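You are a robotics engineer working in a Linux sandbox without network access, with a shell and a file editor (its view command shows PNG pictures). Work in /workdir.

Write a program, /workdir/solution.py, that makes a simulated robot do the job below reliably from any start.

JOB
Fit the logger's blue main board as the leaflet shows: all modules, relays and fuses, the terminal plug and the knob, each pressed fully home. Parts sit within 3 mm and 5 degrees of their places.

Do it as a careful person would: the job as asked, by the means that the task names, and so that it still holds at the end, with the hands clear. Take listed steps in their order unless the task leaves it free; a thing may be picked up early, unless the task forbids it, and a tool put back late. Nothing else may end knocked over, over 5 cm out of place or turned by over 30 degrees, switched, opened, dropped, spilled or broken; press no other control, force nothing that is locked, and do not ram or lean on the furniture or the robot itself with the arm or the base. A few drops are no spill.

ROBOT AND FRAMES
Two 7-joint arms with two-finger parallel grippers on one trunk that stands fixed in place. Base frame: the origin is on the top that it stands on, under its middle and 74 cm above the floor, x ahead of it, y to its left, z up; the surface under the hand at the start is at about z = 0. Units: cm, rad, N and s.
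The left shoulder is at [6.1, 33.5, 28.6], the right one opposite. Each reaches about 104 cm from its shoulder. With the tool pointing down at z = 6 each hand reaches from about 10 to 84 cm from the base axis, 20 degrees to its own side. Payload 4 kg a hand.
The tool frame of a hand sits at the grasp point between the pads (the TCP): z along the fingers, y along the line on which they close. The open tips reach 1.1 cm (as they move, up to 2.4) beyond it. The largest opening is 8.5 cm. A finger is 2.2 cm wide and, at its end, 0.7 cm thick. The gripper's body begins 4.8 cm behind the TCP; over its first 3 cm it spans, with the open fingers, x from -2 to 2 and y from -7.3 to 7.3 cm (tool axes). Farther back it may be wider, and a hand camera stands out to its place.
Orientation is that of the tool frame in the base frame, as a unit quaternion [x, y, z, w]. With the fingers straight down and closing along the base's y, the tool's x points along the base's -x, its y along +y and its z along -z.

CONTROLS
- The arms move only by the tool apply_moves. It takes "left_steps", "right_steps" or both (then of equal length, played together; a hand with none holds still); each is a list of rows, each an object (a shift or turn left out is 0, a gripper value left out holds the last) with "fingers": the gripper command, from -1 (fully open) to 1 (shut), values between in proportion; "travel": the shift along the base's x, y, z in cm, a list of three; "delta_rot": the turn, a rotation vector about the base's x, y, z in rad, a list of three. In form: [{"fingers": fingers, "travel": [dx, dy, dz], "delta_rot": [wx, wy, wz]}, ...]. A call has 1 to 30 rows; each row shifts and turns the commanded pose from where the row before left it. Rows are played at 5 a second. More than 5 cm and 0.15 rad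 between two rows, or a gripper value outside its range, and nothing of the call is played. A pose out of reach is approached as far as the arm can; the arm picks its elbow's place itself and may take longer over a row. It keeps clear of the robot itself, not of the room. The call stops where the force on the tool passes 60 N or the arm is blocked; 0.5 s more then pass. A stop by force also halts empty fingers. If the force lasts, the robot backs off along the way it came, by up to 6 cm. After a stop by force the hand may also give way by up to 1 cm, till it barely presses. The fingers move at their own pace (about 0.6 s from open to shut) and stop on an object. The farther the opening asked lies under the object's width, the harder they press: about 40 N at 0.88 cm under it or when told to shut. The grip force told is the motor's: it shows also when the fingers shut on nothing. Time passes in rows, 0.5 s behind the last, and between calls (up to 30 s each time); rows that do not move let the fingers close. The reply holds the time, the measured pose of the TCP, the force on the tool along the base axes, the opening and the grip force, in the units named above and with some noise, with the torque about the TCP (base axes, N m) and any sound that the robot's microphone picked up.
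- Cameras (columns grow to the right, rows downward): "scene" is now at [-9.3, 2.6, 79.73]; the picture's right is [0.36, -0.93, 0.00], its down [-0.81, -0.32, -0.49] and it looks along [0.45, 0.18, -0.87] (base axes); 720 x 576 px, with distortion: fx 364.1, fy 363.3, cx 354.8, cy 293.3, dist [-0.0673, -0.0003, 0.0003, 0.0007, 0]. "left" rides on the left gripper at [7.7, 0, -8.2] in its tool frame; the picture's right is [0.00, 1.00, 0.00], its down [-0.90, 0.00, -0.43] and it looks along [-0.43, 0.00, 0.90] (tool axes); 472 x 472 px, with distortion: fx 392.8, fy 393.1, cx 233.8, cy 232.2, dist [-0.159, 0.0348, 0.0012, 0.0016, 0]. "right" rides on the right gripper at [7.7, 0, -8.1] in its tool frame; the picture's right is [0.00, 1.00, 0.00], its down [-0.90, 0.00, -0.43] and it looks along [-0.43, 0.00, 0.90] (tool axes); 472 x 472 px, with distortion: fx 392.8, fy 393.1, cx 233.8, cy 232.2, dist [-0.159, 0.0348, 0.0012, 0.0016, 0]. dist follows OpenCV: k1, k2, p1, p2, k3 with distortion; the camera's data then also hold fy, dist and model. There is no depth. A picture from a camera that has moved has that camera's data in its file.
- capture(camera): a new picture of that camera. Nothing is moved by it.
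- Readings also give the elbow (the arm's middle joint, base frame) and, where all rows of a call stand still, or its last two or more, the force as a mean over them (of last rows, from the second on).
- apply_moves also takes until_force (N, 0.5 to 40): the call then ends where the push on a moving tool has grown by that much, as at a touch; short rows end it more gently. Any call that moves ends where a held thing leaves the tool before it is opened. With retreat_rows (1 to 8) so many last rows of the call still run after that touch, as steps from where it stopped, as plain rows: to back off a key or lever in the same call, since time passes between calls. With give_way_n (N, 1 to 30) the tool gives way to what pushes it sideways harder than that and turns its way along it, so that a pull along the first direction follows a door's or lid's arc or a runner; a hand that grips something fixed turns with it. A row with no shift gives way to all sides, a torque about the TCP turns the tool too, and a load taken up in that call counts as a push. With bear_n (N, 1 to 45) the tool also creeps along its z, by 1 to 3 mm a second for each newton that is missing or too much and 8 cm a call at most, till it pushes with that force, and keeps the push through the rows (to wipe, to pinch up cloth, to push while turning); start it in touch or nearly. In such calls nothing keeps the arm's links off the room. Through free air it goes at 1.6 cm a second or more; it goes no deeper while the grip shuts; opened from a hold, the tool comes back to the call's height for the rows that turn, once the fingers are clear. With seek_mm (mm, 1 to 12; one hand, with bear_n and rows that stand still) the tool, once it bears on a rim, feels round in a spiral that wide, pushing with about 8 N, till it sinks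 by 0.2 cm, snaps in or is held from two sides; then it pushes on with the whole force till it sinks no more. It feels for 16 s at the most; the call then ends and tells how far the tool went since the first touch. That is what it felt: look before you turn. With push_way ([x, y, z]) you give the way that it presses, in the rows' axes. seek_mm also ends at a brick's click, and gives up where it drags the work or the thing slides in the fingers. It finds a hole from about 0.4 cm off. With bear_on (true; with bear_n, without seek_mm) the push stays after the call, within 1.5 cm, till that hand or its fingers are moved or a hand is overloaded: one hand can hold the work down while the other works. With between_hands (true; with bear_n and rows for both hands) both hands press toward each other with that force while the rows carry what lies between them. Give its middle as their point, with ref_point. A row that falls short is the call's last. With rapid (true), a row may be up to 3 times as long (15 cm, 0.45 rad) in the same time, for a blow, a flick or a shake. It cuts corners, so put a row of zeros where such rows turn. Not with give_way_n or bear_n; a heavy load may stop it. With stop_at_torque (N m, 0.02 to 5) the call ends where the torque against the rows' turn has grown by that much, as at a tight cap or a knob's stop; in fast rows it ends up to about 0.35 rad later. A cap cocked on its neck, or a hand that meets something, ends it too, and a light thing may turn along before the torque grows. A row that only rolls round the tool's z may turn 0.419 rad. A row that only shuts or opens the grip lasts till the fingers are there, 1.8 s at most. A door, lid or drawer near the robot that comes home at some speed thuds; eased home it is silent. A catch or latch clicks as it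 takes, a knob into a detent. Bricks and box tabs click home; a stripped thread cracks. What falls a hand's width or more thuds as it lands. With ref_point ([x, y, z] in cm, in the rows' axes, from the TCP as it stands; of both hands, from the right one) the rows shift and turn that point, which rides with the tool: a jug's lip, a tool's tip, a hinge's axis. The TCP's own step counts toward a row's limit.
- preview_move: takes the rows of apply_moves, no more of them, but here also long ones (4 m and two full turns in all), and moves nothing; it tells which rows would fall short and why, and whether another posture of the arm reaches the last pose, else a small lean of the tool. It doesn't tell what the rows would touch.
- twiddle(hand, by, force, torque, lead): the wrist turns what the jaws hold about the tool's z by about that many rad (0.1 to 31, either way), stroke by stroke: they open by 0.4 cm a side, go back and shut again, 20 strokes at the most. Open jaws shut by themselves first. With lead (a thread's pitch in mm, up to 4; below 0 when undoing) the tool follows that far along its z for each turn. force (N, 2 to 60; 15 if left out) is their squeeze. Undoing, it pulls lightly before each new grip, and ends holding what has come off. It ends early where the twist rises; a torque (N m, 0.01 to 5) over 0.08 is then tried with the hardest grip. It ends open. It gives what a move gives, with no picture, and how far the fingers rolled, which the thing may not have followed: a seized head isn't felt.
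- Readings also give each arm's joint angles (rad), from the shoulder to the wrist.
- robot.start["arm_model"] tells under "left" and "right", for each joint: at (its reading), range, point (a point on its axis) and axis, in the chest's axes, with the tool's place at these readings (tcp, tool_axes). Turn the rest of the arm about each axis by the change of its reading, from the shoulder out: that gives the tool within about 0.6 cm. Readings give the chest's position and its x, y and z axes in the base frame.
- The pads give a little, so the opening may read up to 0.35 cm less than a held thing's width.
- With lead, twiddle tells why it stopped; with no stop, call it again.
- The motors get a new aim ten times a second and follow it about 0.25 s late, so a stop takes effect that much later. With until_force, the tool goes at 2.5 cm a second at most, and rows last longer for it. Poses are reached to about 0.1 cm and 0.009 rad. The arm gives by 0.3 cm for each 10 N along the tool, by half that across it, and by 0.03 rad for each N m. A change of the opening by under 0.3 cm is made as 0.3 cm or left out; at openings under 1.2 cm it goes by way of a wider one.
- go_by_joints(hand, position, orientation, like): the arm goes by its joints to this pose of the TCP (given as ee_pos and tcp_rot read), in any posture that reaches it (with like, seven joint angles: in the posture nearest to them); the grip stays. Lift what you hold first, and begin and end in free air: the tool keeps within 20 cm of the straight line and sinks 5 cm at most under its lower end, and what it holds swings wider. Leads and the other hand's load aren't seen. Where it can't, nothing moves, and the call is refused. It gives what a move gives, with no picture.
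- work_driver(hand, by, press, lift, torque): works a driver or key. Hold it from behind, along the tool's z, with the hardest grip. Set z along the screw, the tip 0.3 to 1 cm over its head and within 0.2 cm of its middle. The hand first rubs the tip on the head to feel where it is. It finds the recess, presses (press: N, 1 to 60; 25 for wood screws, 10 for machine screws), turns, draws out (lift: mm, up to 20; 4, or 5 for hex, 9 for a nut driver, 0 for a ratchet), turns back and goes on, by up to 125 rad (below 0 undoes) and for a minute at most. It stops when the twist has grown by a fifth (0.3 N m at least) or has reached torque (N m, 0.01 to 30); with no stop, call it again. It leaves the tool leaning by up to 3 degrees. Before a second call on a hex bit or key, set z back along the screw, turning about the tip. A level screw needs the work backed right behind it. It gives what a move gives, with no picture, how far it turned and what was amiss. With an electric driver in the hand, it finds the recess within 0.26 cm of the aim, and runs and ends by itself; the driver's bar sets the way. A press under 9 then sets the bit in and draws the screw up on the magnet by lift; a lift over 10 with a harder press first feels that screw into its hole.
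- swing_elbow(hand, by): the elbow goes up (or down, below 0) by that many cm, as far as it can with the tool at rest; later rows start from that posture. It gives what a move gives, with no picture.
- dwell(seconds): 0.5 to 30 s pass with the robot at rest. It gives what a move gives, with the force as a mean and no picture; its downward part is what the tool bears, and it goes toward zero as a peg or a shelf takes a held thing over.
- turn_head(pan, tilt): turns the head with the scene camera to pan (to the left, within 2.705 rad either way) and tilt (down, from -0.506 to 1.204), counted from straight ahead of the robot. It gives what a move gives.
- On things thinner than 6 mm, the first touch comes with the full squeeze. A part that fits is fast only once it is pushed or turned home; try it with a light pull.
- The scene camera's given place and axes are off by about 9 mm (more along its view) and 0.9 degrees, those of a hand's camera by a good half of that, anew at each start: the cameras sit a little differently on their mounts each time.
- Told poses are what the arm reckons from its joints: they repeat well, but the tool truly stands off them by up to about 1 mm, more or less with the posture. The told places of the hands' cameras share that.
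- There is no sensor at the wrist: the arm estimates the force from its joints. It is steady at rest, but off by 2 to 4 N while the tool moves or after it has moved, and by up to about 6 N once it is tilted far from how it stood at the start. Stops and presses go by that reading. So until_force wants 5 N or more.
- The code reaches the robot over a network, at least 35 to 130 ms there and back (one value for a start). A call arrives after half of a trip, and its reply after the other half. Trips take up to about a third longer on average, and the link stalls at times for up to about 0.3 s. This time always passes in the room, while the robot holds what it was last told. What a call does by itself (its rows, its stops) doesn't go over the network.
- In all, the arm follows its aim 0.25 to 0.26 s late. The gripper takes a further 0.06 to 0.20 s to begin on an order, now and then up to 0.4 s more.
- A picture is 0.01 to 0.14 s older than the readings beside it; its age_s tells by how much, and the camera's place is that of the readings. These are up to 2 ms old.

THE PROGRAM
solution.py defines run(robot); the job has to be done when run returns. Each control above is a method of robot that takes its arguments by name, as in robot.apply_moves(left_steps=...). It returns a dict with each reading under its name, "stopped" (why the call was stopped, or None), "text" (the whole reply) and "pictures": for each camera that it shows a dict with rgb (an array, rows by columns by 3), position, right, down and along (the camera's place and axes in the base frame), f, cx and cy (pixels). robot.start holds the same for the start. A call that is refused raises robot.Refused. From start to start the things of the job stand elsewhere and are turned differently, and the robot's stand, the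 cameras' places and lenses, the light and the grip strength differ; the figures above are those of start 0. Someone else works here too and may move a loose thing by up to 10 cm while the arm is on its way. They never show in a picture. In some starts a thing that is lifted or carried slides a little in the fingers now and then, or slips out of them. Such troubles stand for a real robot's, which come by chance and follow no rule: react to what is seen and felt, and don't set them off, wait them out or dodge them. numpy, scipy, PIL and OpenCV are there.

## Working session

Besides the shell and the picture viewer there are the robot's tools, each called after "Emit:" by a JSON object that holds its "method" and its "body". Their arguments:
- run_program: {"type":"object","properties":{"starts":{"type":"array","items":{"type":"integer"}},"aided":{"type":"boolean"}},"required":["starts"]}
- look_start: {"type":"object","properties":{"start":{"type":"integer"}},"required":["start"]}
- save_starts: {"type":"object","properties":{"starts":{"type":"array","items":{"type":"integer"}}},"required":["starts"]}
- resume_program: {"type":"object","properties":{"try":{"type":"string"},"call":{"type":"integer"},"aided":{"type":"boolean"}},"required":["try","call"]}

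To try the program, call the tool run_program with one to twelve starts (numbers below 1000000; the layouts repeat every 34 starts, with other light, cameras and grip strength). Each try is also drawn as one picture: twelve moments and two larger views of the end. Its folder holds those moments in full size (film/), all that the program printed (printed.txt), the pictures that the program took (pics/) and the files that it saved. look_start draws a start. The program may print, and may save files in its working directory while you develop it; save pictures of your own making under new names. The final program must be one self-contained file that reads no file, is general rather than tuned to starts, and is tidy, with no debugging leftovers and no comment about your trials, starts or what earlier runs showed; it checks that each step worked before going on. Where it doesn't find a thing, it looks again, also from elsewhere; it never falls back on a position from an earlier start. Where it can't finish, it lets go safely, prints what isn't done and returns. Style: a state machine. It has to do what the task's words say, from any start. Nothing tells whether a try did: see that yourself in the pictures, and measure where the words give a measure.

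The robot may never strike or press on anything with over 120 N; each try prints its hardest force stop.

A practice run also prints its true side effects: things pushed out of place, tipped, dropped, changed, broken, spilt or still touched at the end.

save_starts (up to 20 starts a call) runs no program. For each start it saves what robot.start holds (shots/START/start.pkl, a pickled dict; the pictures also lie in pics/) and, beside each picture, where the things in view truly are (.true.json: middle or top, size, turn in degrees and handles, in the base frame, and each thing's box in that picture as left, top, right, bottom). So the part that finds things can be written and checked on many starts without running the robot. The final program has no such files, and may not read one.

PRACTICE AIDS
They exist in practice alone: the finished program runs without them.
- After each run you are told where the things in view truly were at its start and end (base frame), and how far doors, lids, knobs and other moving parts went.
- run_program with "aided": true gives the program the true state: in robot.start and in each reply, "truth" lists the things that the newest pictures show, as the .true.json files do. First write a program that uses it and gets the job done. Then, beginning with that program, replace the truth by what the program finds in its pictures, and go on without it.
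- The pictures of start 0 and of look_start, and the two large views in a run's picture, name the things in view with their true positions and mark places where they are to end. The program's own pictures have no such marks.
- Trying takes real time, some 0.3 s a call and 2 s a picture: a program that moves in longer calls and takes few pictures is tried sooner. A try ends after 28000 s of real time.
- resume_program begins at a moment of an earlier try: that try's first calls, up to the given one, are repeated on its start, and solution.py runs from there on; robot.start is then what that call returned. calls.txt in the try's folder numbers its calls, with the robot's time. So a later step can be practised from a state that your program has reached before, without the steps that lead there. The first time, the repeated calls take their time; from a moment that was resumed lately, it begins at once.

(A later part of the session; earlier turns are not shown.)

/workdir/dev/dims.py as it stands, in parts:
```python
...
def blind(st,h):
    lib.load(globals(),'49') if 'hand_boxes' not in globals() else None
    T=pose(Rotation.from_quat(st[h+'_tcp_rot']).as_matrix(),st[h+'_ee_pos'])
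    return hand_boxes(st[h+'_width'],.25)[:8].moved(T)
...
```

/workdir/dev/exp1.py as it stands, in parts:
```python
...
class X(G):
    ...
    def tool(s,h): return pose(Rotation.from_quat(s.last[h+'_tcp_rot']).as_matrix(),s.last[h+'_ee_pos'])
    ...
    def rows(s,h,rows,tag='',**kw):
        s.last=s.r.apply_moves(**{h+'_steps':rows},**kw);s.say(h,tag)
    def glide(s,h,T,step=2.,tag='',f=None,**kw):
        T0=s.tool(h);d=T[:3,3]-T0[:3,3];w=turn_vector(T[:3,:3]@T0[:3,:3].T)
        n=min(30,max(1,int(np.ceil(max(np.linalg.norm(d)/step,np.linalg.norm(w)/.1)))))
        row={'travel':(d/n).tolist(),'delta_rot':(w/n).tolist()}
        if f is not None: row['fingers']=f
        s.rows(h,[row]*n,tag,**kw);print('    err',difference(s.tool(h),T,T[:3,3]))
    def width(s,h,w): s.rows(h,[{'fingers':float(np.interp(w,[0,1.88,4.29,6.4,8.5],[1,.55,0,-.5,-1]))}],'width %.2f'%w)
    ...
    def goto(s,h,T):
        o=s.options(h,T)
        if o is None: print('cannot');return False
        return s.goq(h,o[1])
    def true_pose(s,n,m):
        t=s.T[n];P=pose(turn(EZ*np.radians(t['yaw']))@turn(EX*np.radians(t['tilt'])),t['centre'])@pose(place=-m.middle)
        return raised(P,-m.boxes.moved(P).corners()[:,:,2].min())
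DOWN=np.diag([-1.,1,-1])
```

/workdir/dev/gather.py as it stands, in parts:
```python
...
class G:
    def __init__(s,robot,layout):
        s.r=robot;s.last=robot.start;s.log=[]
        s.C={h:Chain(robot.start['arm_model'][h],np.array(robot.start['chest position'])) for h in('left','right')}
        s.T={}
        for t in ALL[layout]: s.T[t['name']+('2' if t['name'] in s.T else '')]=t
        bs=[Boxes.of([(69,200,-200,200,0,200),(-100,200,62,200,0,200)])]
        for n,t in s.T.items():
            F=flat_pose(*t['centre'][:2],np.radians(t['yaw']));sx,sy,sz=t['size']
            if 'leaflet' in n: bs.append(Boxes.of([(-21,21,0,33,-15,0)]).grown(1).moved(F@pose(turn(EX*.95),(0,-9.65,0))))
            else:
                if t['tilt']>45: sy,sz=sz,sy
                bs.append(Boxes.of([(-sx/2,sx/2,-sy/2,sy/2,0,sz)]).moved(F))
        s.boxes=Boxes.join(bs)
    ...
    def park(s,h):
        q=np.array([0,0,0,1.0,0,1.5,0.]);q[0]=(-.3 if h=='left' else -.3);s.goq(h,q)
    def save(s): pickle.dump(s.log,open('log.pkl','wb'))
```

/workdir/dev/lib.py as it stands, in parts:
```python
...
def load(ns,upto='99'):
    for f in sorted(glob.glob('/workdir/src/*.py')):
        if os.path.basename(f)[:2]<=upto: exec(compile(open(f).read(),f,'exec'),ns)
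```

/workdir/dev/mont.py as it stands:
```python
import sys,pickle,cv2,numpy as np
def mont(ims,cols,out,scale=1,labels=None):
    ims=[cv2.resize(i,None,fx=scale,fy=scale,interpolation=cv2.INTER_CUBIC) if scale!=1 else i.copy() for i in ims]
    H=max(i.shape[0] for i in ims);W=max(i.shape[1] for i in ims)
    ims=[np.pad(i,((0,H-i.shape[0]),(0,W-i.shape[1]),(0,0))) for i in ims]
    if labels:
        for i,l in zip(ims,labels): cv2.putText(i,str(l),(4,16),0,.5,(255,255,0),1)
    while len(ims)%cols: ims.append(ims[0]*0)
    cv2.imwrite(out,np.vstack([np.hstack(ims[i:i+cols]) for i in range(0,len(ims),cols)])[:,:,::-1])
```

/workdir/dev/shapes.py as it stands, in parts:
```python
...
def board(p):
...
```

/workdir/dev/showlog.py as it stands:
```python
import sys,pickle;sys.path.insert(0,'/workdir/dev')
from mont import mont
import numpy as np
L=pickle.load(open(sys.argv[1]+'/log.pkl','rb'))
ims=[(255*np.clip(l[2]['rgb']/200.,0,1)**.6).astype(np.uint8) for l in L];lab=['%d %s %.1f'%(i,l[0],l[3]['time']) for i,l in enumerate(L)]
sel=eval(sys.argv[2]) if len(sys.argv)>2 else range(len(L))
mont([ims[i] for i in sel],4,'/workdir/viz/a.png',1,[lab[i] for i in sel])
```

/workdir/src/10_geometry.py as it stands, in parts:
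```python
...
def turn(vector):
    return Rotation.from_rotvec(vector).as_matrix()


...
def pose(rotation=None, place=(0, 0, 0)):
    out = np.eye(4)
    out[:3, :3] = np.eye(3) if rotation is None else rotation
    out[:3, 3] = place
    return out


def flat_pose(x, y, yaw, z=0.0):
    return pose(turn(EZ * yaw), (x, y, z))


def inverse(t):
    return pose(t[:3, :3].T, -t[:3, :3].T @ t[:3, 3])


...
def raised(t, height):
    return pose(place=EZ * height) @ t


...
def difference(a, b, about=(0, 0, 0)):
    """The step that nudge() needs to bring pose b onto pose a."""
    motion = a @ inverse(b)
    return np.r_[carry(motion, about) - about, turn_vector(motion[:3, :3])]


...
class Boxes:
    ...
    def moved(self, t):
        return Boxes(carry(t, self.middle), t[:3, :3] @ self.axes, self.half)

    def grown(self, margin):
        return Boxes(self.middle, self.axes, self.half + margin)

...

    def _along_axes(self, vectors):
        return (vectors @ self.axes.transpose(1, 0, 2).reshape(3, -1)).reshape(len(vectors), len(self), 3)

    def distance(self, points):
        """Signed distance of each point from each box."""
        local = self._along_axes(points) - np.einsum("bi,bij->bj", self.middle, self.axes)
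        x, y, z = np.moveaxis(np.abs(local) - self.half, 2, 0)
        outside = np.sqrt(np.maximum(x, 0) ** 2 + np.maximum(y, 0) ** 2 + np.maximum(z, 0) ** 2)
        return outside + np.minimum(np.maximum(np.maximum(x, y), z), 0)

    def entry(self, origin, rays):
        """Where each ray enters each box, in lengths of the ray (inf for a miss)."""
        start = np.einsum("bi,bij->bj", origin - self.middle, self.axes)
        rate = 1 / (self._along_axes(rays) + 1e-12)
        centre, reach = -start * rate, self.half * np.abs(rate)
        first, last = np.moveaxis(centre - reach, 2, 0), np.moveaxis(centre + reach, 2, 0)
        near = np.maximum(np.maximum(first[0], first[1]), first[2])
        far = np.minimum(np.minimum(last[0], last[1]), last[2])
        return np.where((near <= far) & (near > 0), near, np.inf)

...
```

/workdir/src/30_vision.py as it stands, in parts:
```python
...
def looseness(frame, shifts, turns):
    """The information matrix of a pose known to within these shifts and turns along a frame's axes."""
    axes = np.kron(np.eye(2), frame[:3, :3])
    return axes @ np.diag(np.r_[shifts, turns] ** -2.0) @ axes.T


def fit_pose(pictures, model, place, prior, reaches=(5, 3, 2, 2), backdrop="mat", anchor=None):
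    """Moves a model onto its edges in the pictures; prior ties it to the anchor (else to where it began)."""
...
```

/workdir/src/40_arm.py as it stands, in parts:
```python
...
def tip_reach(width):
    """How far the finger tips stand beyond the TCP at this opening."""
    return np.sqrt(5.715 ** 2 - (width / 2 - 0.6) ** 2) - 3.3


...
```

View /workdir/viz/a.png

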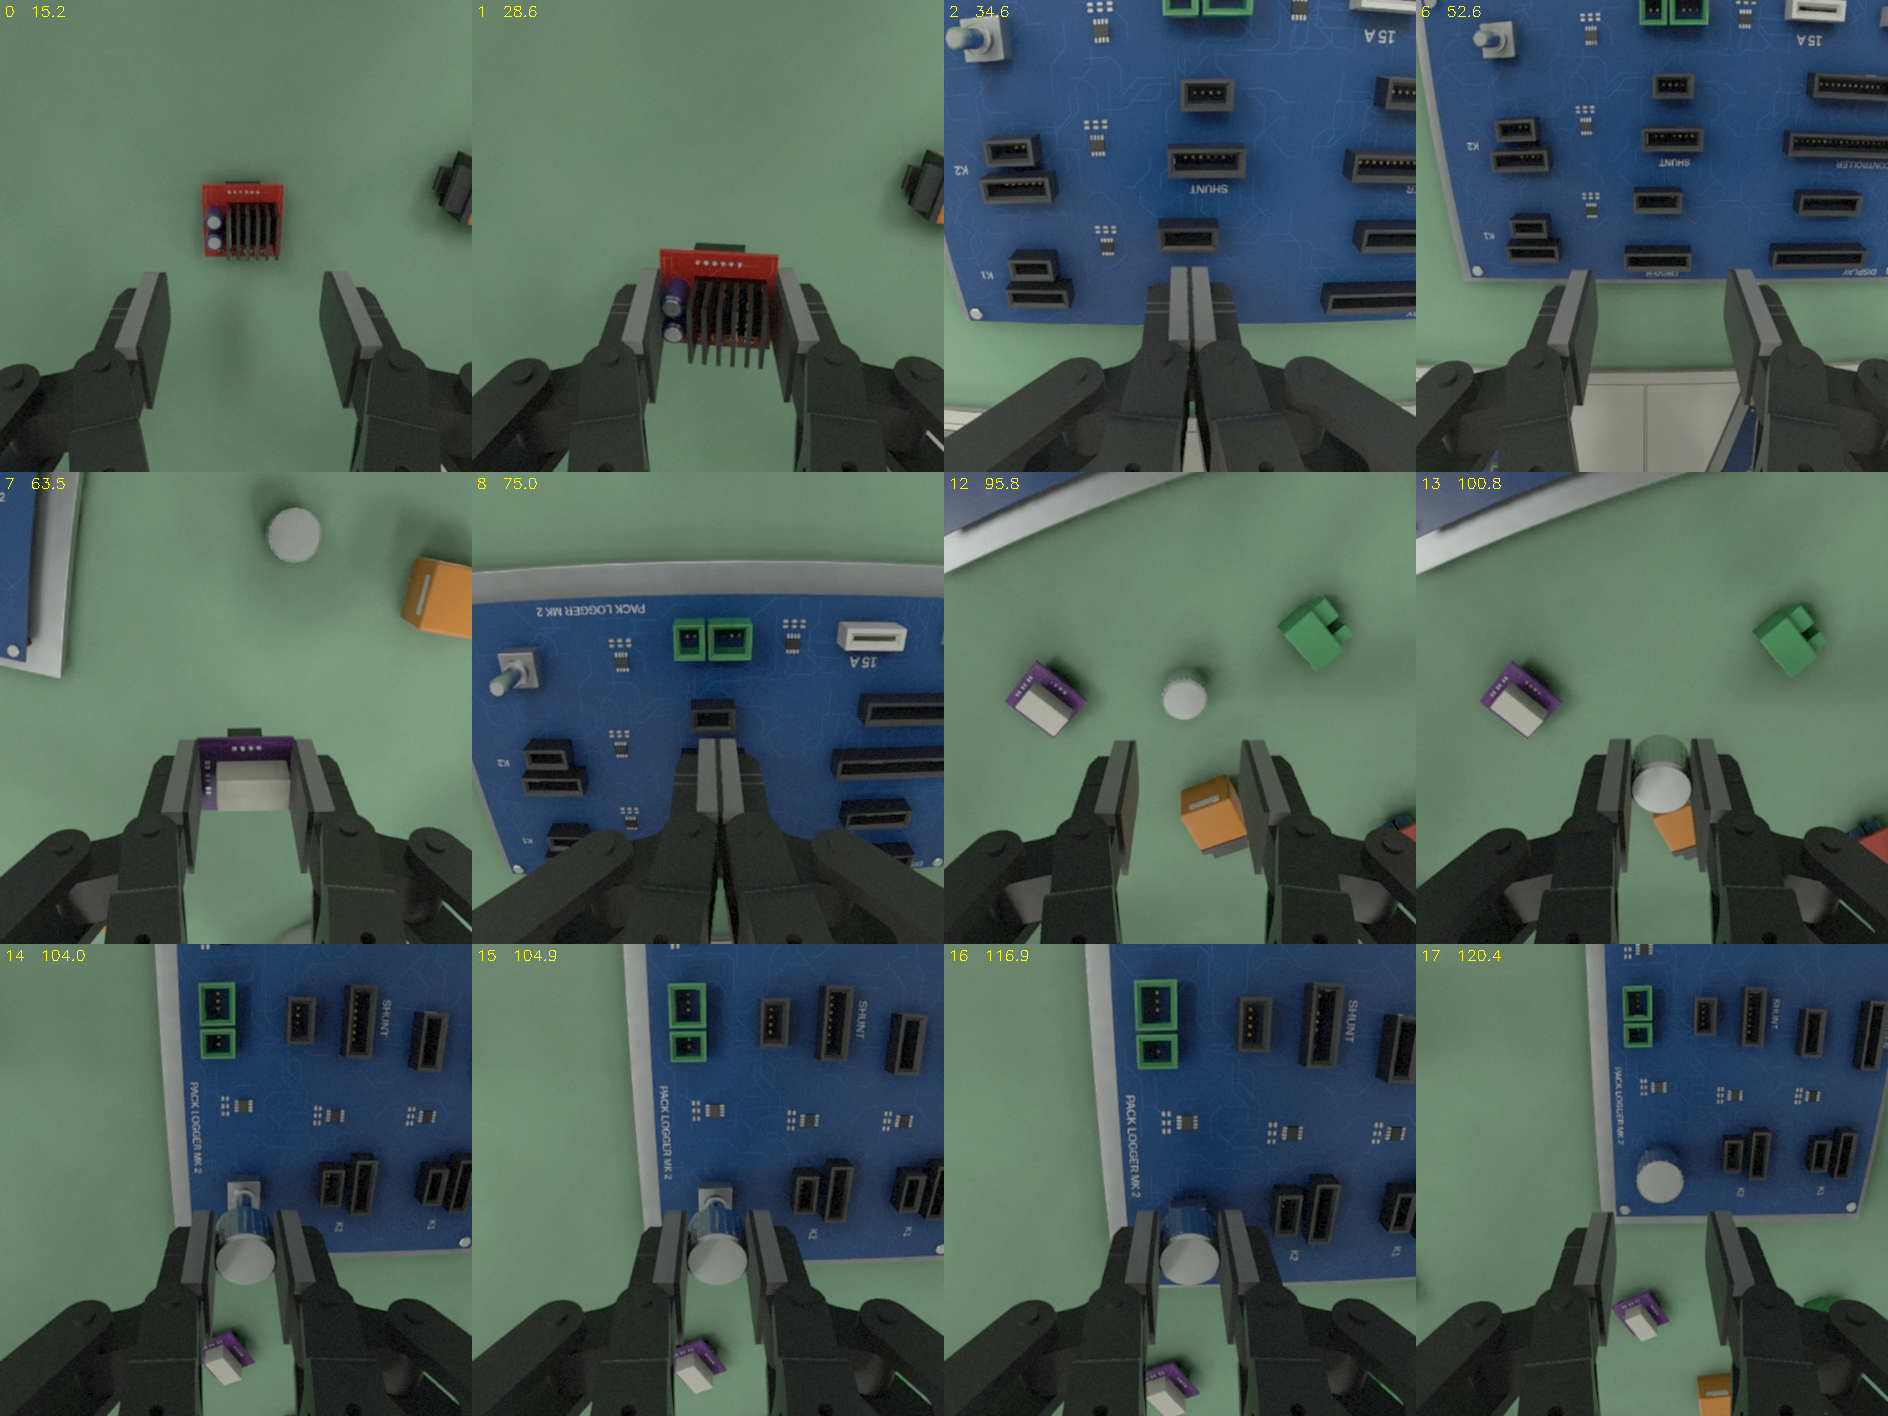

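```bash
cd /workdir; cat > solution.py <<'E'
import sys
sys.path.insert(0,'/workdir/dev')
from exp1 import *
def run(robot):
    g=X(robot,4);g.he=pickle.load(open('/workdir/dev/board.pkl','rb'))[2]
    g.last=robot.apply_moves(left_steps=[{'travel':[-2,0,3]}]*3,right_steps=[{'travel':[-2,0,3]}]*3)
    g.park('left');h='right';B=g.true_pose('blue main board',BOARD)
    for name,key,step,w,yaw,x0,z0 in(('red driver module','driver',2,2.0,0,-.39,1.15),('purple shunt module','shunt',3,1.2,0,-.2,1.1),('silver knob','knob',9,2.,0,0,.4)):
        m=MODELS[key];P=g.true_pose(name,m);g.width(h,w+1.4)
        G_=pose(turn(EZ*yaw)@DOWN,(x0,0,z0+tip_reach(w)))
        if not g.goto(h,raised(P@G_,6)):
            G_=G_@HALF_TURN;g.goto(h,raised(P@G_,6))
        pic=g.pic(h);f=fit_pose([pic],m,P,looseness(np.eye(4),[.3,.3,.05],[.003,.003,.05]),(8,6,4,3,2));print('part',f.support,difference(f.place,P,P[:3,3]));P=f.place
        g.glide(h,P@G_,1.5,'down')
        H=inverse(g.tool(h))@P
        g.rows(h,[{'fingers':1}],'shut')
        g.glide(h,raised(g.tool(h),6),2,'lift')
        for k in range(2):
            pic=g.pic(h);f=fit_pose([pic],m,g.tool(h)@H,looseness(g.tool(h),[.1,.2,.1],[.01,.02,.01]),(6,4,3,2));print('in hand',f.support,difference(inverse(g.tool(h))@f.place,H));H=inverse(g.tool(h))@f.place
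            g.last=robot.dwell(seconds=3)
        seat=lambda: B@flat_pose(*STEPS[step][1:],0,3.5 if key=='knob' else 1.9)
        g.goto(h,raised(seat()@inverse(H),5));g.glide(h,raised(seat()@inverse(H),1.6),1.5)
        if g.last[h+'_width']<.5: print('LOST');continue
        for k in range(1):
            pic=g.pic(h,m.hull.moved(g.tool(h)@H).grown(.1));f=fit_pose([pic],BOARD,B,looseness(B,[.3,.3,.2],[.01,.01,.02]),(6,4,3,2));print('board',f.support,difference(f.place,B,B[:3,3]));B=f.place
            pic.blind=pic.blind[:8];f=fit_pose([pic],m,g.tool(h)@H,looseness(g.tool(h),[.1,.1,.1],[.01,.02,.01]),(4,3,2),None);print('in hand',f.support,difference(inverse(g.tool(h))@f.place,H));H=inverse(g.tool(h))@f.place
            g.glide(h,raised(seat()@inverse(H),1.0),1,'align')
        for k in range(30):
            g.rows(h,[{'travel':[0,0,-.15]}]+[{}]*0,'push');print('    rel',difference(g.tool(h)@H,seat(),seat()[:3,3]))
            extra=[l for l in g.last['text'].split('\n') if not l.startswith(('time','left','right','chest','head'))]
            if extra: print(extra,[k for k in g.last if not k.startswith(('left','right'))])
            if g.last[h+'_contact_force'][2]>40: break
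        g.pic(h)
        g.width(h,w+1);g.glide(h,raised(g.tool(h),6),2,'lift');pic=g.pic(h)
        f=fit_pose([pic],BOARD,B,looseness(B,[.3,.3,.2],[.01,.01,.02]),(6,4,3,2));B=f.place
        f=fit_pose([pic],m,seat(),looseness(B,[.05,.05,.5],[.01,.01,.01]),(8,6,4,3,2),'board');print('seated',f.support,(inverse(B)@f.place)[:3,3])
    g.save()
E
```

```text
(no output)
```

Emit:
{"method": "run_program", "body": {"starts": [4], "aided": true}}

```text
start 4: the program ran to its end; ended at 129 s after 100 calls; force stops 0; side effects: none; picture: runs/011_start4/film.png
truly, at the start (base frame, cm): blue main board middle [29.7, 1.8, 2.1], turned -85.0 degrees; display module middle [35.5, 26.0, 0.9], turned 10.0 degrees; controller module middle [38.9, 47.8, 0.9], turned -141.0 degrees; red driver module middle [38.0, -36.2, 1.4], turned -69.0 degrees; purple shunt module middle [25.1, -19.3, 1.0], turned 109.0 degrees; orange relay middle [32.5, -26.6, 1.1], turned -168.0 degrees; orange relay middle [7.7, -17.7, 1.1], turned -140.0 degrees; red blade fuse middle [24.5, 20.1, 0.2], turned -80.0 degrees; blue blade fuse middle [7.8, 7.4, 0.2], turned 140.0 degrees; green terminal plug middle [38.7, -17.4, 0.8], turned -58.0 degrees; silver knob middle [32.4, -19.0, 0.9], turned -103.0 degrees; logger leaflet middle [53.8, 2.0, 13.3], turned -84.0 degrees; fuse stand middle [27.5, 36.5, 0.6], turned -90.0 degrees
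truly, at the end (base frame, cm): blue main board middle [29.7, 1.8, 2.1], turned -85.0 degrees; display module middle [35.5, 26.0, 0.9], turned 10.0 degrees; controller module middle [38.9, 47.8, 0.9], turned -141.0 degrees; red driver module middle [33.6, 0.8, 3.4], turned -85.0 degrees; purple shunt module middle [25.2, -8.3, 2.9], turned 11.0 degrees; orange relay middle [32.5, -26.6, 1.1], turned -168.0 degrees; orange relay middle [7.7, -17.7, 1.1], turned -140.0 degrees; red blade fuse middle [24.5, 20.1, 0.2], turned -80.0 degrees; blue blade fuse middle [7.8, 7.4, 0.2], turned 140.0 degrees; green terminal plug middle [38.7, -17.4, 0.8], turned -58.0 degrees; silver knob middle [26.0, -6.2, 4.1], turned -85.0 degrees; logger leaflet middle [53.8, 2.0, 13.3], turned -84.0 degrees; fuse stand middle [27.5, 36.5, 0.6], turned -90.0 degrees
0.038  0.014 -0.197 -0.005 -0.    -0.001]
push t 113.7 p [25.97 -5.94  6.11] F [-1.3, -1.8, 1.6] None w 2.04 42.3   []
    rel [ 0.028 -0.006 -0.307 -0.005 -0.    -0.001]
push t 114.5 p [25.95 -5.93  5.93] F [-1.0, -1.6, 1.5] None w 2.04 41.6   []
    rel [ 0.008  0.004 -0.487 -0.005 -0.    -0.001]
push t 115.3 p [25.97 -5.91  5.91] F [-1.3, -2.1, 7.0] None w 2.04 42.0   []
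    rel [ 0.028  0.024 -0.507 -0.005 -0.    -0.001]
push t 116.1 p [25.97 -5.91  5.91] F [-1.8, -2.8, 10.0] None w 2.04 41.8   []
    rel [ 0.028  0.024 -0.507 -0.005 -0.    -0.001]
push t 116.9 p [25.97 -5.91  5.9 ] F [-2.0, -3.3, 12.7] None w 2.04 42.4   []
    rel [ 0.033  0.02  -0.516 -0.006 -0.002 -0.001]
push t 117.7 p [25.97 -5.91  5.89] F [-2.5, -4.1, 17.9] None w 2.04 41.7   []
    rel [ 0.033  0.02  -0.526 -0.006 -0.002 -0.001]
push t 118.5 p [25.93 -5.92  5.82] F [-2.3, -4.8, 19.0] None w 2.04 42.0   []
    rel [-0.007  0.01  -0.596 -0.006 -0.002 -0.001]
['heard: snap'] ['stopped', 'text', 'time', 'chest position', 'chest axes', 'head pan, tilt', 'heard', 'truth', 'pictures']
push t 119.3 p [25.92 -5.91  5.79] F [-2.5, -4.8, 22.9] None w 2.04 42.1   []
    rel [-0.017  0.02  -0.626 -0.006 -0.002 -0.001]
push t 120.1 p [25.95 -5.92  5.66] F [-2.8, -4.7, 22.9] None w 2.04 41.4   []
    rel [ 0.013  0.01  -0.756 -0.006 -0.002 -0.001]
push t 120.8 p [25.96 -5.91  5.53] F [-3.4, -3.9, 23.2] None w 2.04 41.7   []
    rel [ 0.023  0.02  -0.886 -0.006 -0.002 -0.001]
push t 121.7 p [25.94 -5.86  5.34] F [-3.0, -4.9, 23.3] None w 2.04 41.6   []
    rel [ 0.003  0.07  -1.076 -0.006 -0.002 -0.001]
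push t 122.4 p [25.94 -5.85  5.3 ] F [-3.1, -5.4, 26.4] None w 2.04 41.4   []
    rel [ 0.003  0.08  -1.116 -0.006 -0.002 -0.001]
push t 123.2 p [25.94 -5.85  5.3 ] F [-3.5, -6.1, 29.6] None w 2.04 42.0   []
    rel [ 0.003  0.08  -1.116 -0.006 -0.002 -0.001]
push t 124.0 p [25.94 -5.84  5.29] F [-3.6, -6.7, 34.4] None w 2.04 41.7   []
    rel [-0.002  0.086 -1.126 -0.008 -0.    -0.004]
push t 124.8 p [25.94 -5.84  5.28] F [-3.9, -7.1, 36.9] None w 2.04 41.6   []
    rel [-0.006  0.081 -1.136 -0.009  0.001 -0.004]
push t 125.6 p [25.94 -5.83  5.26] F [-3.7, -7.5, 40.1] None w 2.04 41.6   []
    rel [-0.006  0.091 -1.156 -0.009  0.001 -0.004]
width 3.00 t 127.5 p [25.98 -5.86  5.36] F [0.3, -2.2, 2.8] [0.26, -2.09, 2.95] w 3.04 0.0   []
lift t 128.7 p [25.93 -5.9   9.87] F [0.8, 0.4, -0.3] None w 3.04 0.1   []
    err [-0.05  -0.04  -1.49   0.008  0.     0.003]
seated 0.6 [ 7.571 -4.401  3.132]
```

```bash
cd /workdir; cut -c1-200 runs/011_start4/printed.txt | sed 's/None //' | paste -sd'\n' | awk '/^    rel/{printf " %s\n",$0;next}{if(NR>1&&p)printf "\n";printf "%s",$0;p=1}' | grep -v '^$' | cut -c1-200; python3 dev/showlog.py runs/011_start4
```

```text
route 1 0.0
width 3.40 t 12.1 p [ 37.44 -14.92  38.07] F [0.8, 1.1, 0.1] [0.85, 1.13, 0.0] w 3.35 0.1   []
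route 1 0.0
part 0.874 [-0.1    0.115 -0.07   0.     0.001 -0.006]
down t 17.5 p [ 37.8  -35.76   3.5 ] F [-0.1, -1.1, 0.0] w 3.35 0.1   []
    err [ 0.035 -0.038  0.019  0.001 -0.006  0.002]
shut t 18.5 p [ 37.79 -35.76   3.46] F [-0.3, -1.9, 0.1] [-0.38, -1.73, 0.16] w 2.0 41.7   []
lift t 19.9 p [ 37.78 -35.73   9.56] F [1.0, -1.1, -1.0] w 2.0 42.0   []
    err [-0.01  0.03  0.1   0.    0.    0.  ]
in hand 0.8029556650246306 [-0.065  0.042  0.085 -0.    -0.011  0.   ]
in hand 0.8059701492537313 [-0.019  0.001  0.009  0.001  0.    -0.   ]
route 1 0.0
 t 33.7 p [33.54  1.1   7.15] F [1.4, -0.7, 0.4] w 2.0 42.0   []
    err [-0.007 -0.057 -0.014  0.001  0.002 -0.001]
board 0.6835443037974683 [-0.003  0.053 -0.066 -0.002  0.003  0.001]
in hand 0.8407960199004975 [ 0.032 -0.    -0.09  -0.     0.006 -0.001]
align t 34.6 p [33.63  1.24  6.49] F [0.0, 0.8, 0.2] w 2.0 41.9   []
    err [ 0.068  0.048  0.091 -0.001 -0.004  0.001]
push t 35.4 p [33.57  1.23  6.35] F [-0.1, 0.1, 0.9] w 2.0 41.5   []     rel [ 0.011  0.035  0.952 -0.001 -0.001 -0.   ]
push t 36.2 p [33.55  1.23  6.24] F [0.0, -0.1, 2.8] w 2.0 41.2   []     rel [-0.009  0.035  0.842 -0.001 -0.001 -0.   ]
push t 37.0 p [33.56  1.22  6.17] F [-0.4, -0.6, 3.7] w 2.0 42.0   []     rel [ 0.001  0.025  0.772 -0.001 -0.001 -0.   ]
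push t 37.8 p [33.56  1.23  6.12] F [-0.9, -1.0, 6.2] w 2.0 41.4   []     rel [ 0.001  0.035  0.722 -0.001 -0.001 -0.   ]
push t 38.5 p [33.56  1.24  6.08] F [-1.2, -1.8, 8.7] w 2.0 42.4   []     rel [ 0.006  0.04   0.682 -0.002 -0.002 -0.   ]
push t 39.3 p [33.56  1.22  5.96] F [-0.9, -2.0, 9.5] w 2.0 42.0   []     rel [ 0.006  0.02   0.562 -0.002 -0.002 -0.   ]
push t 40.1 p [33.56  1.22  5.93] F [-0.8, -2.5, 11.2] w 2.0 42.1   []     rel [ 0.006  0.02   0.532 -0.002 -0.002 -0.   ]
push t 40.9 p [33.56  1.23  5.68] F [-0.5, -1.7, 6.4] w 2.0 42.2   []     rel [ 0.006  0.03   0.282 -0.002 -0.002 -0.   ]
push t 41.7 p [33.55  1.23  5.5 ] F [-0.4, -1.5, 8.5] w 2.0 41.7   []     rel [-0.004  0.03   0.102 -0.002 -0.002 -0.   ]
['heard: snap'] ['stopped', 'text', 'time', 'chest position', 'chest axes', 'head pan, tilt', 'heard', 'truth', 'pictures']
push t 42.5 p [33.55  1.23  5.5 ] F [-0.7, -2.2, 11.2] w 2.0 41.2   []     rel [-0.014  0.03   0.102 -0.002  0.    -0.   ]
push t 43.3 p [33.55  1.23  5.49] F [-1.5, -3.2, 15.6] w 2.0 41.4   []     rel [-0.014  0.03   0.092 -0.002  0.    -0.   ]
push t 44.0 p [33.55  1.23  5.49] F [-1.9, -3.7, 17.5] w 2.0 41.6   []     rel [-0.014  0.03   0.092 -0.002  0.    -0.   ]
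push t 44.8 p [33.55  1.23  5.49] F [-2.7, -4.6, 21.8] w 2.0 41.8   []     rel [-0.008  0.025  0.093 -0.004 -0.001 -0.   ]
push t 45.6 p [33.55  1.23  5.49] F [-3.0, -5.2, 24.0] w 2.0 41.2   []     rel [-0.008  0.025  0.093 -0.004 -0.001 -0.   ]
push t 46.4 p [33.55  1.24  5.49] F [-3.8, -6.1, 28.2] w 2.0 41.8   []     rel [-0.008  0.035  0.093 -0.004 -0.001 -0.   ]
push t 47.2 p [33.56  1.24  5.49] F [-4.1, -6.7, 30.3] w 2.0 42.0   []     rel [ 0.002  0.035  0.093 -0.004 -0.001 -0.   ]
push t 48.0 p [33.56  1.24  5.49] F [-5.0, -7.6, 34.6] w 2.0 42.2   []     rel [ 0.002  0.035  0.093 -0.004 -0.001 -0.   ]
push t 48.8 p [33.56  1.24  5.49] F [-5.3, -8.1, 36.8] w 2.0 41.8   []     rel [ 0.002  0.035  0.093 -0.004 -0.001 -0.   ]
push t 49.6 p [33.56  1.24  5.48] F [-6.0, -9.1, 40.7] w 2.0 41.9   []     rel [ 0.006  0.04   0.082 -0.002 -0.002 -0.   ]
width 3.00 t 51.5 p [33.55  1.22  5.51] F [1.2, -0.3, -1.1] [1.19, -0.24, -0.96] w 2.96 0.0   []
lift t 52.7 p [33.6   1.2   9.58] F [-0.3, 0.5, 0.3] w 2.96 0.0   []
    err [ 0.05 -0.02 -1.93  0.    0.    0.  ]
seated 0.8673684210526316 [1.339 3.798 2.018]
width 2.60 t 54.2 p [33.6   1.21  9.58] F [-0.3, 0.5, 0.4] [-0.31, 0.52, 0.42] w 2.56 0.1   []
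cannot
cannot
part 0.0 [0. 0. 0. 0. 0. 0.]
down t 58.6 p [ 25.07 -19.46   3.54] F [0.0, -1.4, 0.3] w 2.56 0.1   []
    err [-0.095  0.029  0.025 -0.002 -0.003  0.004]
shut t 59.8 p [ 25.22 -19.43   3.55] F [0.4, -1.0, 0.4] [0.33, -1.1, 0.46] w 1.2 41.9   []
lift t 61.2 p [ 25.1  -19.41   9.57] F [-0.4, 0.5, -0.7] w 1.2 41.6   []
    err [-0.12  0.02  0.02  0.    0.    0.  ]
in hand 0.10144927536231885 [-0.038  0.003 -0.021 -0.     0.002  0.   ]
in hand 0.08695652173913043 [-0.01  -0.    -0.006 -0.     0.001  0.   ]
route 2 0.0
STOP stopped (right hand): the held thing left the tool; the commanded pose is now the measured one
 t 81.0 p [28.44  0.9   7.03] F [-0.6, -1.1, 0.9] w 0.0 33.8   []
    err [-0.021 -0.127  0.072 -0.001 -0.004 -0.   ]
LOST
width 3.40 t 82.2 p [28.45  0.92  7.03] F [-0.6, -1.3, 0.9] [-0.62, -1.27, 0.94] w 3.41 0.0   []
route 2 0.1
part 0.5192307692307693 [-0.065  0.27  -0.005  0.    -0.     0.006]
down t 92.7 p [ 32.38 -18.74   2.76] F [3.1, 2.1, 1.2] w 3.41 0.1   []
    err [ 0.045 -0.01  -0.036 -0.     0.    -0.006]
shut t 93.9 p [ 32.38 -18.73   2.75] F [3.1, 2.0, 1.2] [3.1, 2.05, 1.27] w 2.04 42.0   []
lift t 95.1 p [ 32.3  -18.69   8.84] F [0.7, -0.7, 1.4] w 2.04 41.4   []
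    err [-0.08   0.04   0.09   0.     0.003  0.004]
in hand 0.4942528735632184 [-0.09   0.069  0.117 -0.001 -0.002 -0.   ]
in hand 0.6956521739130435 [-0.056 -0.011  0.092 -0.002 -0.008  0.001]
route 1 0.0
 t 105.7 p [25.97 -6.11  8.05] F [-0.8, -0.7, 1.8] w 2.04 41.7   []
    err [-0.005 -0.144  0.013  0.005 -0.003 -0.   ]
board 0.6846153846153846 [-0.011  0.035 -0.002  0.003 -0.003  0.001]
in hand 0.5913978494623656 [-0.006  0.01   0.017  0.001  0.003 -0.   ]
align t 106.6 p [25.96 -5.87  7.43] F [1.2, -0.2, 1.4] w 2.04 41.5   []
    err [ 0.018  0.079  0.013 -0.005  0.003 -0.004]
push t 107.4 p [25.93 -5.89  7.29] F [1.0, -1.1, 1.6] w 2.04 42.0   []     rel [-0.012  0.044  0.873 -0.005 -0.    -0.002]
push t 108.2 p [25.94 -5.86  7.08] F [0.5, -1.7, 2.0] w 2.04 41.4   []     rel [-0.002  0.074  0.663 -0.005 -0.    -0.002]
push t 109.0 p [25.93 -5.89  6.96] F [0.7, -1.7, 1.8] w 2.04 41.8   []     rel [-0.012  0.044  0.543 -0.005 -0.    -0.002]
push t 109.8 p [25.97 -5.92  6.81] F [-0.5, -2.1, 2.7] w 2.04 41.9   []     rel [ 0.028  0.014  0.393 -0.005 -0.    -0.002]
push t 110.6 p [25.96 -5.89  6.67] F [-1.1, -1.9, 3.0] w 2.04 41.9   []     rel [ 0.018  0.044  0.253 -0.005 -0.    -0.002]
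push t 111.4 p [25.97 -5.91  6.55] F [-1.1, -1.5, 2.3] w 2.04 42.0   []     rel [ 0.028  0.024  0.133 -0.005 -0.    -0.002]
push t 112.2 p [25.98 -5.92  6.39] F [-1.0, -1.4, 1.8] w 2.04 41.7   []     rel [ 0.038  0.014 -0.027 -0.005 -0.    -0.004]
push t 113.0 p [25.98 -5.92  6.22] F [-1.4, -0.7, 0.8] w 2.04 41.7   []     rel [ 0.038  0.014 -0.197 -0.005 -0.    -0.001]
push t 113.7 p [25.97 -5.94  6.11] F [-1.3, -1.8, 1.6] w 2.04 42.3   []     rel [ 0.028 -0.006 -0.307 -0.005 -0.    -0.001]
push t 114.5 p [25.95 -5.93  5.93] F [-1.0, -1.6, 1.5] w 2.04 41.6   []     rel [ 0.008  0.004 -0.487 -0.005 -0.    -0.001]
push t 115.3 p [25.97 -5.91  5.91] F [-1.3, -2.1, 7.0] w 2.04 42.0   []     rel [ 0.028  0.024 -0.507 -0.005 -0.    -0.001]
push t 116.1 p [25.97 -5.91  5.91] F [-1.8, -2.8, 10.0] w 2.04 41.8   []     rel [ 0.028  0.024 -0.507 -0.005 -0.    -0.001]
push t 116.9 p [25.97 -5.91  5.9 ] F [-2.0, -3.3, 12.7] w 2.04 42.4   []     rel [ 0.033  0.02  -0.516 -0.006 -0.002 -0.001]
push t 117.7 p [25.97 -5.91  5.89] F [-2.5, -4.1, 17.9] w 2.04 41.7   []     rel [ 0.033  0.02  -0.526 -0.006 -0.002 -0.001]
push t 118.5 p [25.93 -5.92  5.82] F [-2.3, -4.8, 19.0] w 2.04 42.0   []     rel [-0.007  0.01  -0.596 -0.006 -0.002 -0.001]
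['heard: snap'] ['stopped', 'text', 'time', 'chest position', 'chest axes', 'head pan, tilt', 'heard', 'truth', 'pictures']
push t 119.3 p [25.92 -5.91  5.79] F [-2.5, -4.8, 22.9] w 2.04 42.1   []     rel [-0.017  0.02  -0.626 -0.006 -0.002 -0.001]
push t 120.1 p [25.95 -5.92  5.66] F [-2.8, -4.7, 22.9] w 2.04 41.4   []     rel [ 0.013  0.01  -0.756 -0.006 -0.002 -0.001]
push t 120.8 p [25.96 -5.91  5.53] F [-3.4, -3.9, 23.2] w 2.04 41.7   []     rel [ 0.023  0.02  -0.886 -0.006 -0.002 -0.001]
push t 121.7 p [25.94 -5.86  5.34] F [-3.0, -4.9, 23.3] w 2.04 41.6   []     rel [ 0.003  0.07  -1.076 -0.006 -0.002 -0.001]
push t 122.4 p [25.94 -5.85  5.3 ] F [-3.1, -5.4, 26.4] w 2.04 41.4   []     rel [ 0.003  0.08  -1.116 -0.006 -0.002 -0.001]
push t 123.2 p [25.94 -5.85  5.3 ] F [-3.5, -6.1, 29.6] w 2.04 42.0   []     rel [ 0.003  0.08  -1.116 -0.006 -0.002 -0.001]
push t 124.0 p [25.94 -5.84  5.29] F [-3.6, -6.7, 34.4] w 2.04 41.7   []     rel [-0.002  0.086 -1.126 -0.008 -0.    -0.004]
push t 124.8 p [25.94 -5.84  5.28] F [-3.9, -7.1, 36.9] w 2.04 41.6   []     rel [-0.006  0.081 -1.136 -0.009  0.001 -0.004]
push t 125.6 p [25.94 -5.83  5.26] F [-3.7, -7.5, 40.1] w 2.04 41.6   []     rel [-0.006  0.091 -1.156 -0.009  0.001 -0.004]
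width 3.00 t 127.5 p [25.98 -5.86  5.36] F [0.3, -2.2, 2.8] [0.26, -2.09, 2.95] w 3.04 0.0   []
lift t 128.7 p [25.93 -5.9   9.87] F [0.8, 0.4, -0.3] w 3.04 0.1   []
    err [-0.05  -0.04  -1.49   0.008  0.     0.003]
seated 0.6 [ 7.571 -4.401  3.132]
```

View /workdir/viz/a.png

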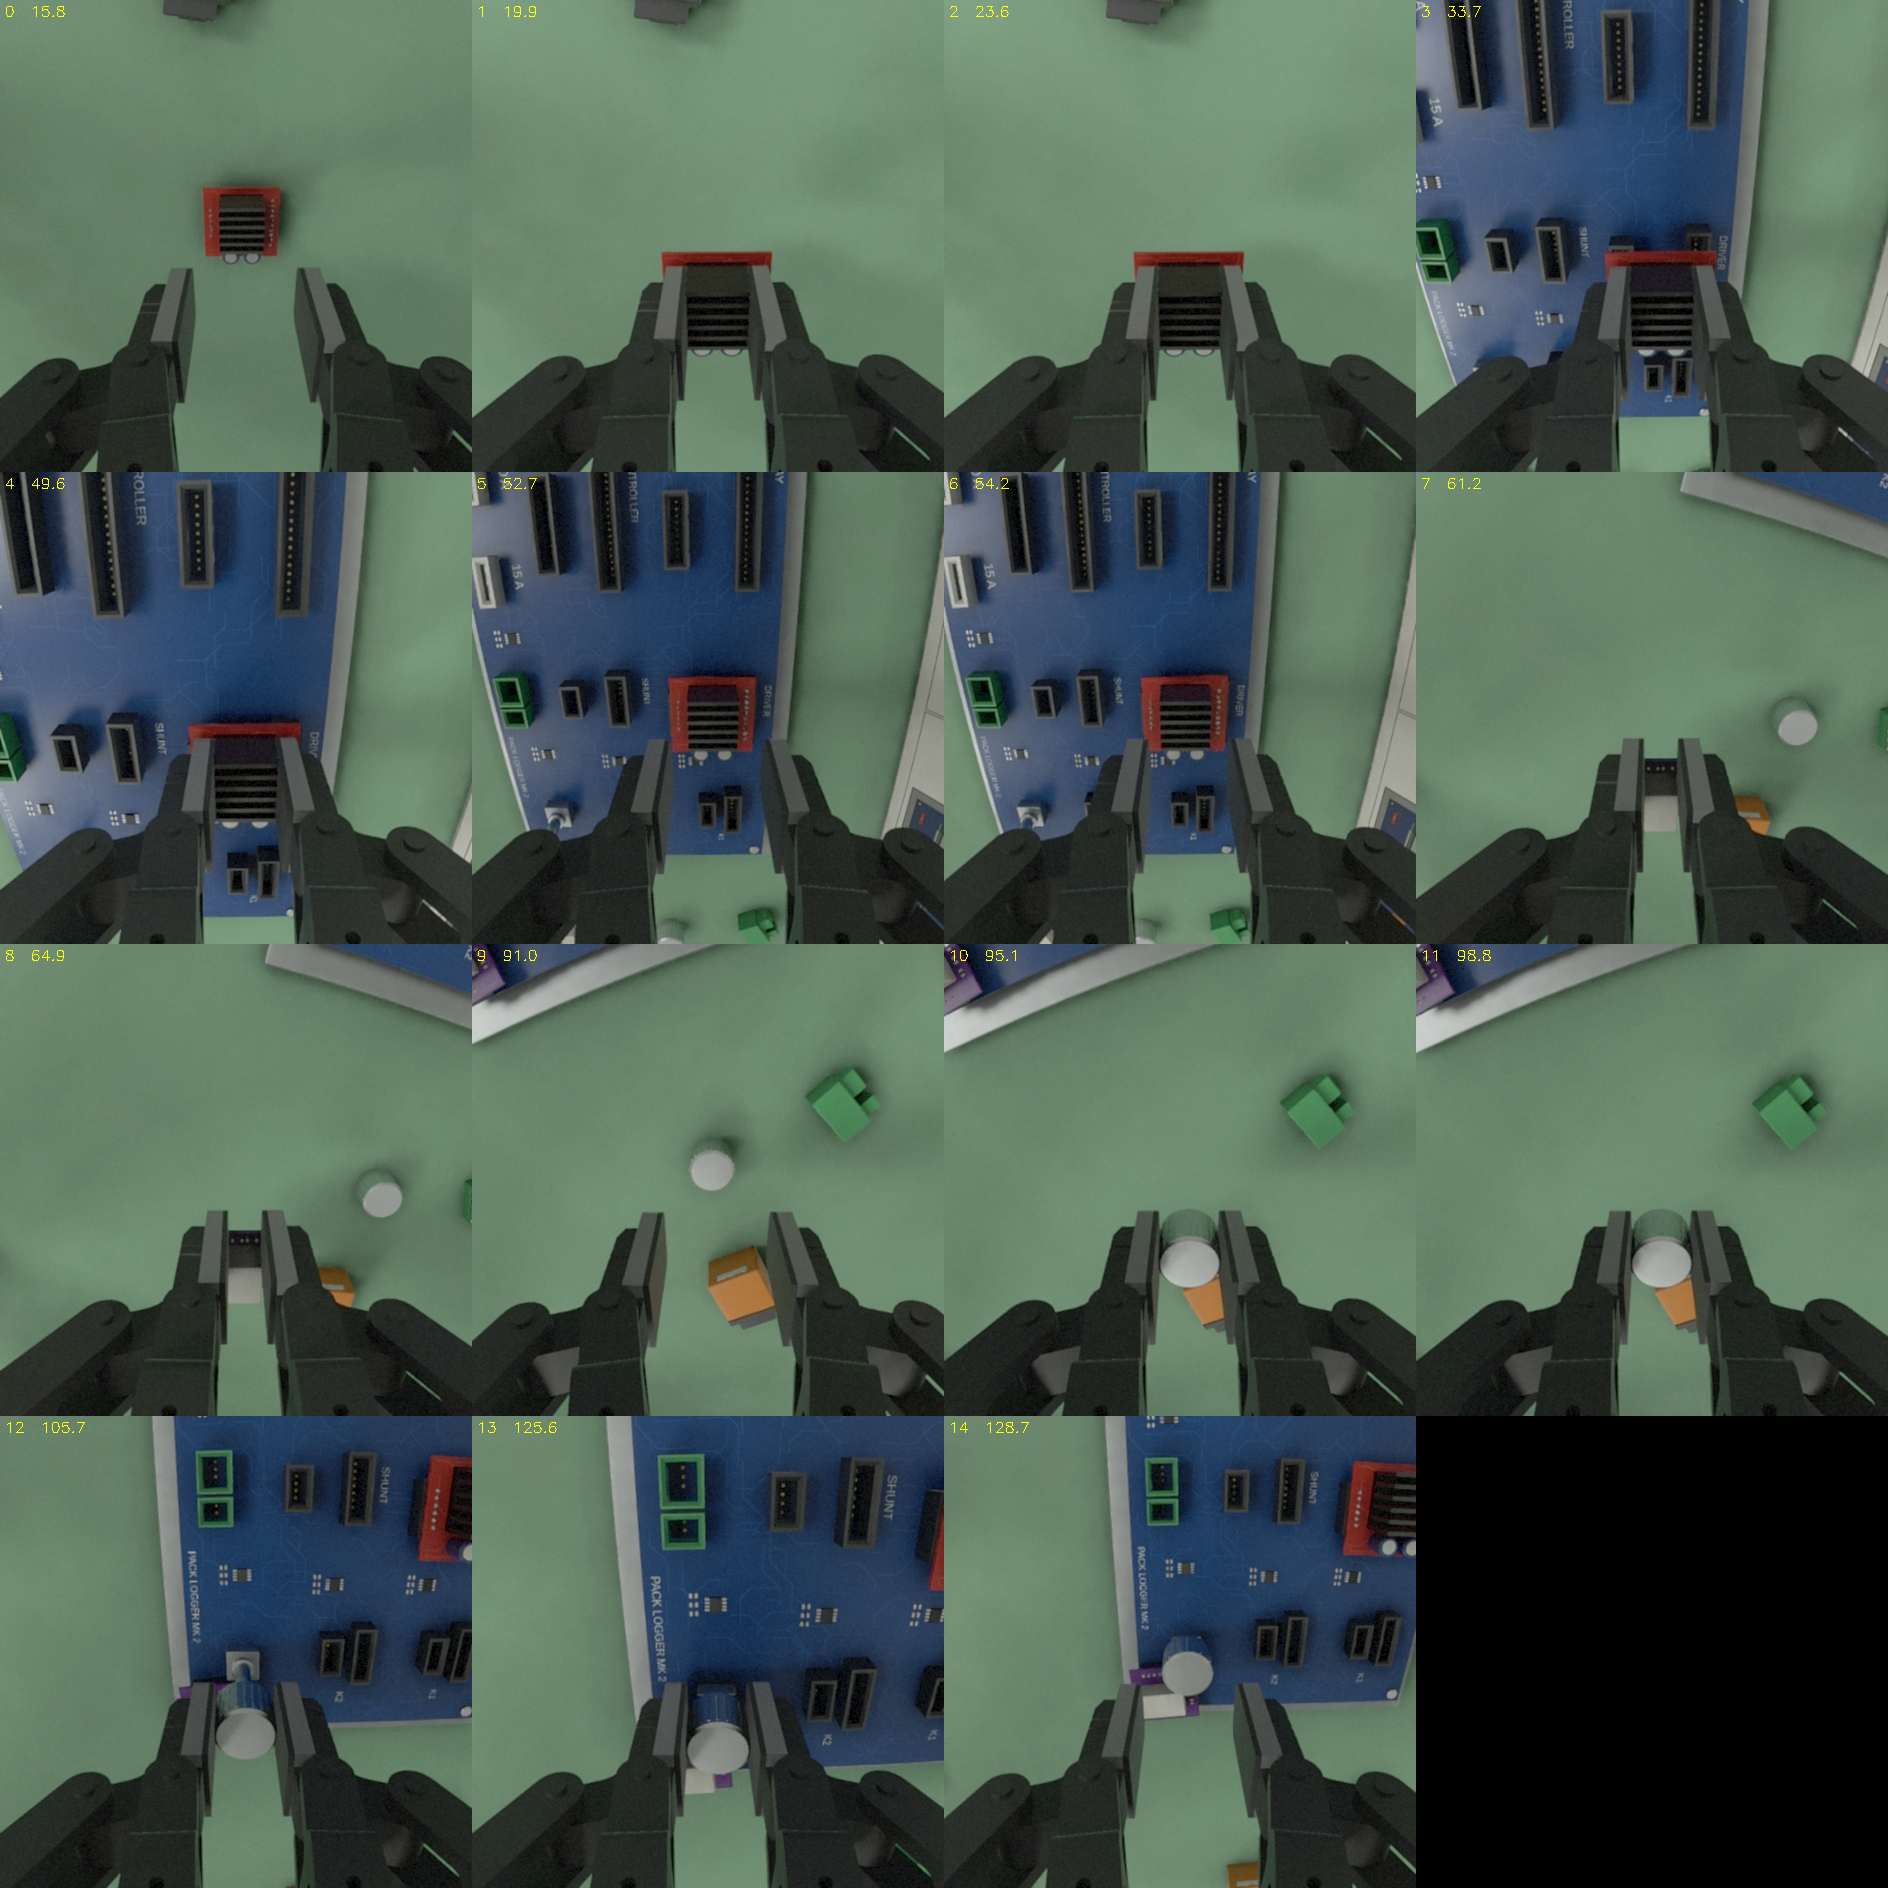

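```bash
cd /workdir; sed -n 38,62p runs/011_start4/calls.txt | paste -sd' '; ls runs/011_start4 runs/011_start4/film | head -30
```

```text
38 49.6 s apply_moves 39 49.7 s capture 40 51.5 s apply_moves 41 52.7 s apply_moves 42 52.8 s capture 43 54.2 s apply_moves 44 54.3 s capture 45 58.6 s apply_moves 46 59.8 s apply_moves 47 61.2 s apply_moves 48 61.3 s capture 49 64.9 s dwell 50 65.0 s capture 51 68.6 s dwell 52 71.9 s go_by_joints 53 75.2 s go_by_joints 54 77.4 s go_by_joints 55 79.8 s go_by_joints 56 81.0 s apply_moves 57 82.2 s apply_moves 58 85.0 s go_by_joints 59 88.0 s go_by_joints 60 91.0 s go_by_joints 61 91.1 s capture 62 92.7 s apply_moves
runs/011_start4:
calls.txt
film
film.png
log.pkl
pics
printed.txt
solution.py

runs/011_start4/film:
00_0s.png
01_16s.png
02_30s.png
03_35s.png
04_46s.png
05_59s.png
06_72s.png
07_85s.png
08_99s.png
09_104s.png
10_117s.png
11_129s.png
```

```bash
cd /workdir
python3 - <<'E'
import pickle
s=pickle.load(open('/workdir/shots/0/start.pkl','rb'));print(s['arm_model']['left']['range']);print(s.keys());print({k:(v if k!='rgb' else 0) for k,v in s['pictures']['left'].items()})
s=open('/workdir/src/10_geometry.py').read()
s=s.replace('''        start = np.einsum("bi,bij->bj", origin - self.middle, self.axes)
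        rate = 1 / (self._along_axes(rays) + 1e-12)
''','''        start, rate = self.local(origin), 1 / (self._along_axes(rays) + 1e-12)
''')
s=s.replace('''        return (vectors @ self.axes.transpose(1, 0, 2).reshape(3, -1)).reshape(len(vectors), len(self), 3)
''','''        vectors = np.reshape(vectors, (-1, 3))
        return (vectors @ self.axes.transpose(1, 0, 2).reshape(3, -1)).reshape(len(vectors), len(self), 3)

    def local(self, points):
        """Each point in the frame of each box."""
        return self._along_axes(points) - np.einsum("bi,bij->bj", self.middle, self.axes)
''')
s=s.replace('''        local = self._along_axes(points) - np.einsum("bi,bij->bj", self.middle, self.axes)
        x, y, z = np.moveaxis(np.abs(local) - self.half, 2, 0)
''','''        x, y, z = np.moveaxis(np.abs(self.local(points)) - self.half, 2, 0)
''')
s=s.replace('''    def _along_axes''','''    def bottom(self):
        return (self.middle[:, 2] - (np.abs(self.axes[:, 2]) * self.half).sum(1)).min()

    def near(self, point, reach):
        return self[self.distance(point)[0] < reach]

    def _along_axes''')
open('/workdir/src/10_geometry.py','w').write(s)
E
python3 - <<'E'
import sys,pickle;sys.path.insert(0,'/workdir/dev')
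from mont import mont
import numpy as np
ims=[];lab=[]
for n in range(0,34):
    s=pickle.load(open('/workdir/shots/%d/start.pkl'%n,'rb'))
    c='left' if n%2 else 'right'
    ims.append(s['pictures'][c]['rgb']);lab.append(n)
mont(ims,7,'/workdir/viz/a.png',.58,lab)
E
```

```text
[[-3.05433, 3.05433], [-2.19911, 2.19911], [-3.05433, 3.05433], [0.03491, 2.53073], [-3.05433, 3.05433], [-2.04204, 2.04204], [-3.05433, 3.05433]]
dict_keys(['stopped', 'text', 'time', 'left_ee_pos', 'left_tcp_rot', 'left_contact_force', 'left_moment', 'left_width', 'left_grip_force', 'left_joint angles', 'left_elbow', 'right_ee_pos', 'right_tcp_rot', 'right_contact_force', 'right_moment', 'right_width', 'right_grip_force', 'right_joint angles', 'right_elbow', 'chest position', 'chest axes', 'head pan, tilt', 'pictures', 'arm_model'])
{'position': array([32.09, 43.55, 37.5 ]), 'right': array([-2.6e-03,  1.0e+00, -1.0e-04]), 'down': array([0.9028, 0.0024, 0.4302]), 'along': array([ 0.4302,  0.001 , -0.9028]), 'f': 392.8, 'cx': 233.8, 'cy': 232.2, 'fy': 393.1, 'dist': array([-0.159 ,  0.0348,  0.0012,  0.0016,  0.    ]), 'model': 'radial', 'age_s': 0.1, 'rgb': 0}
```

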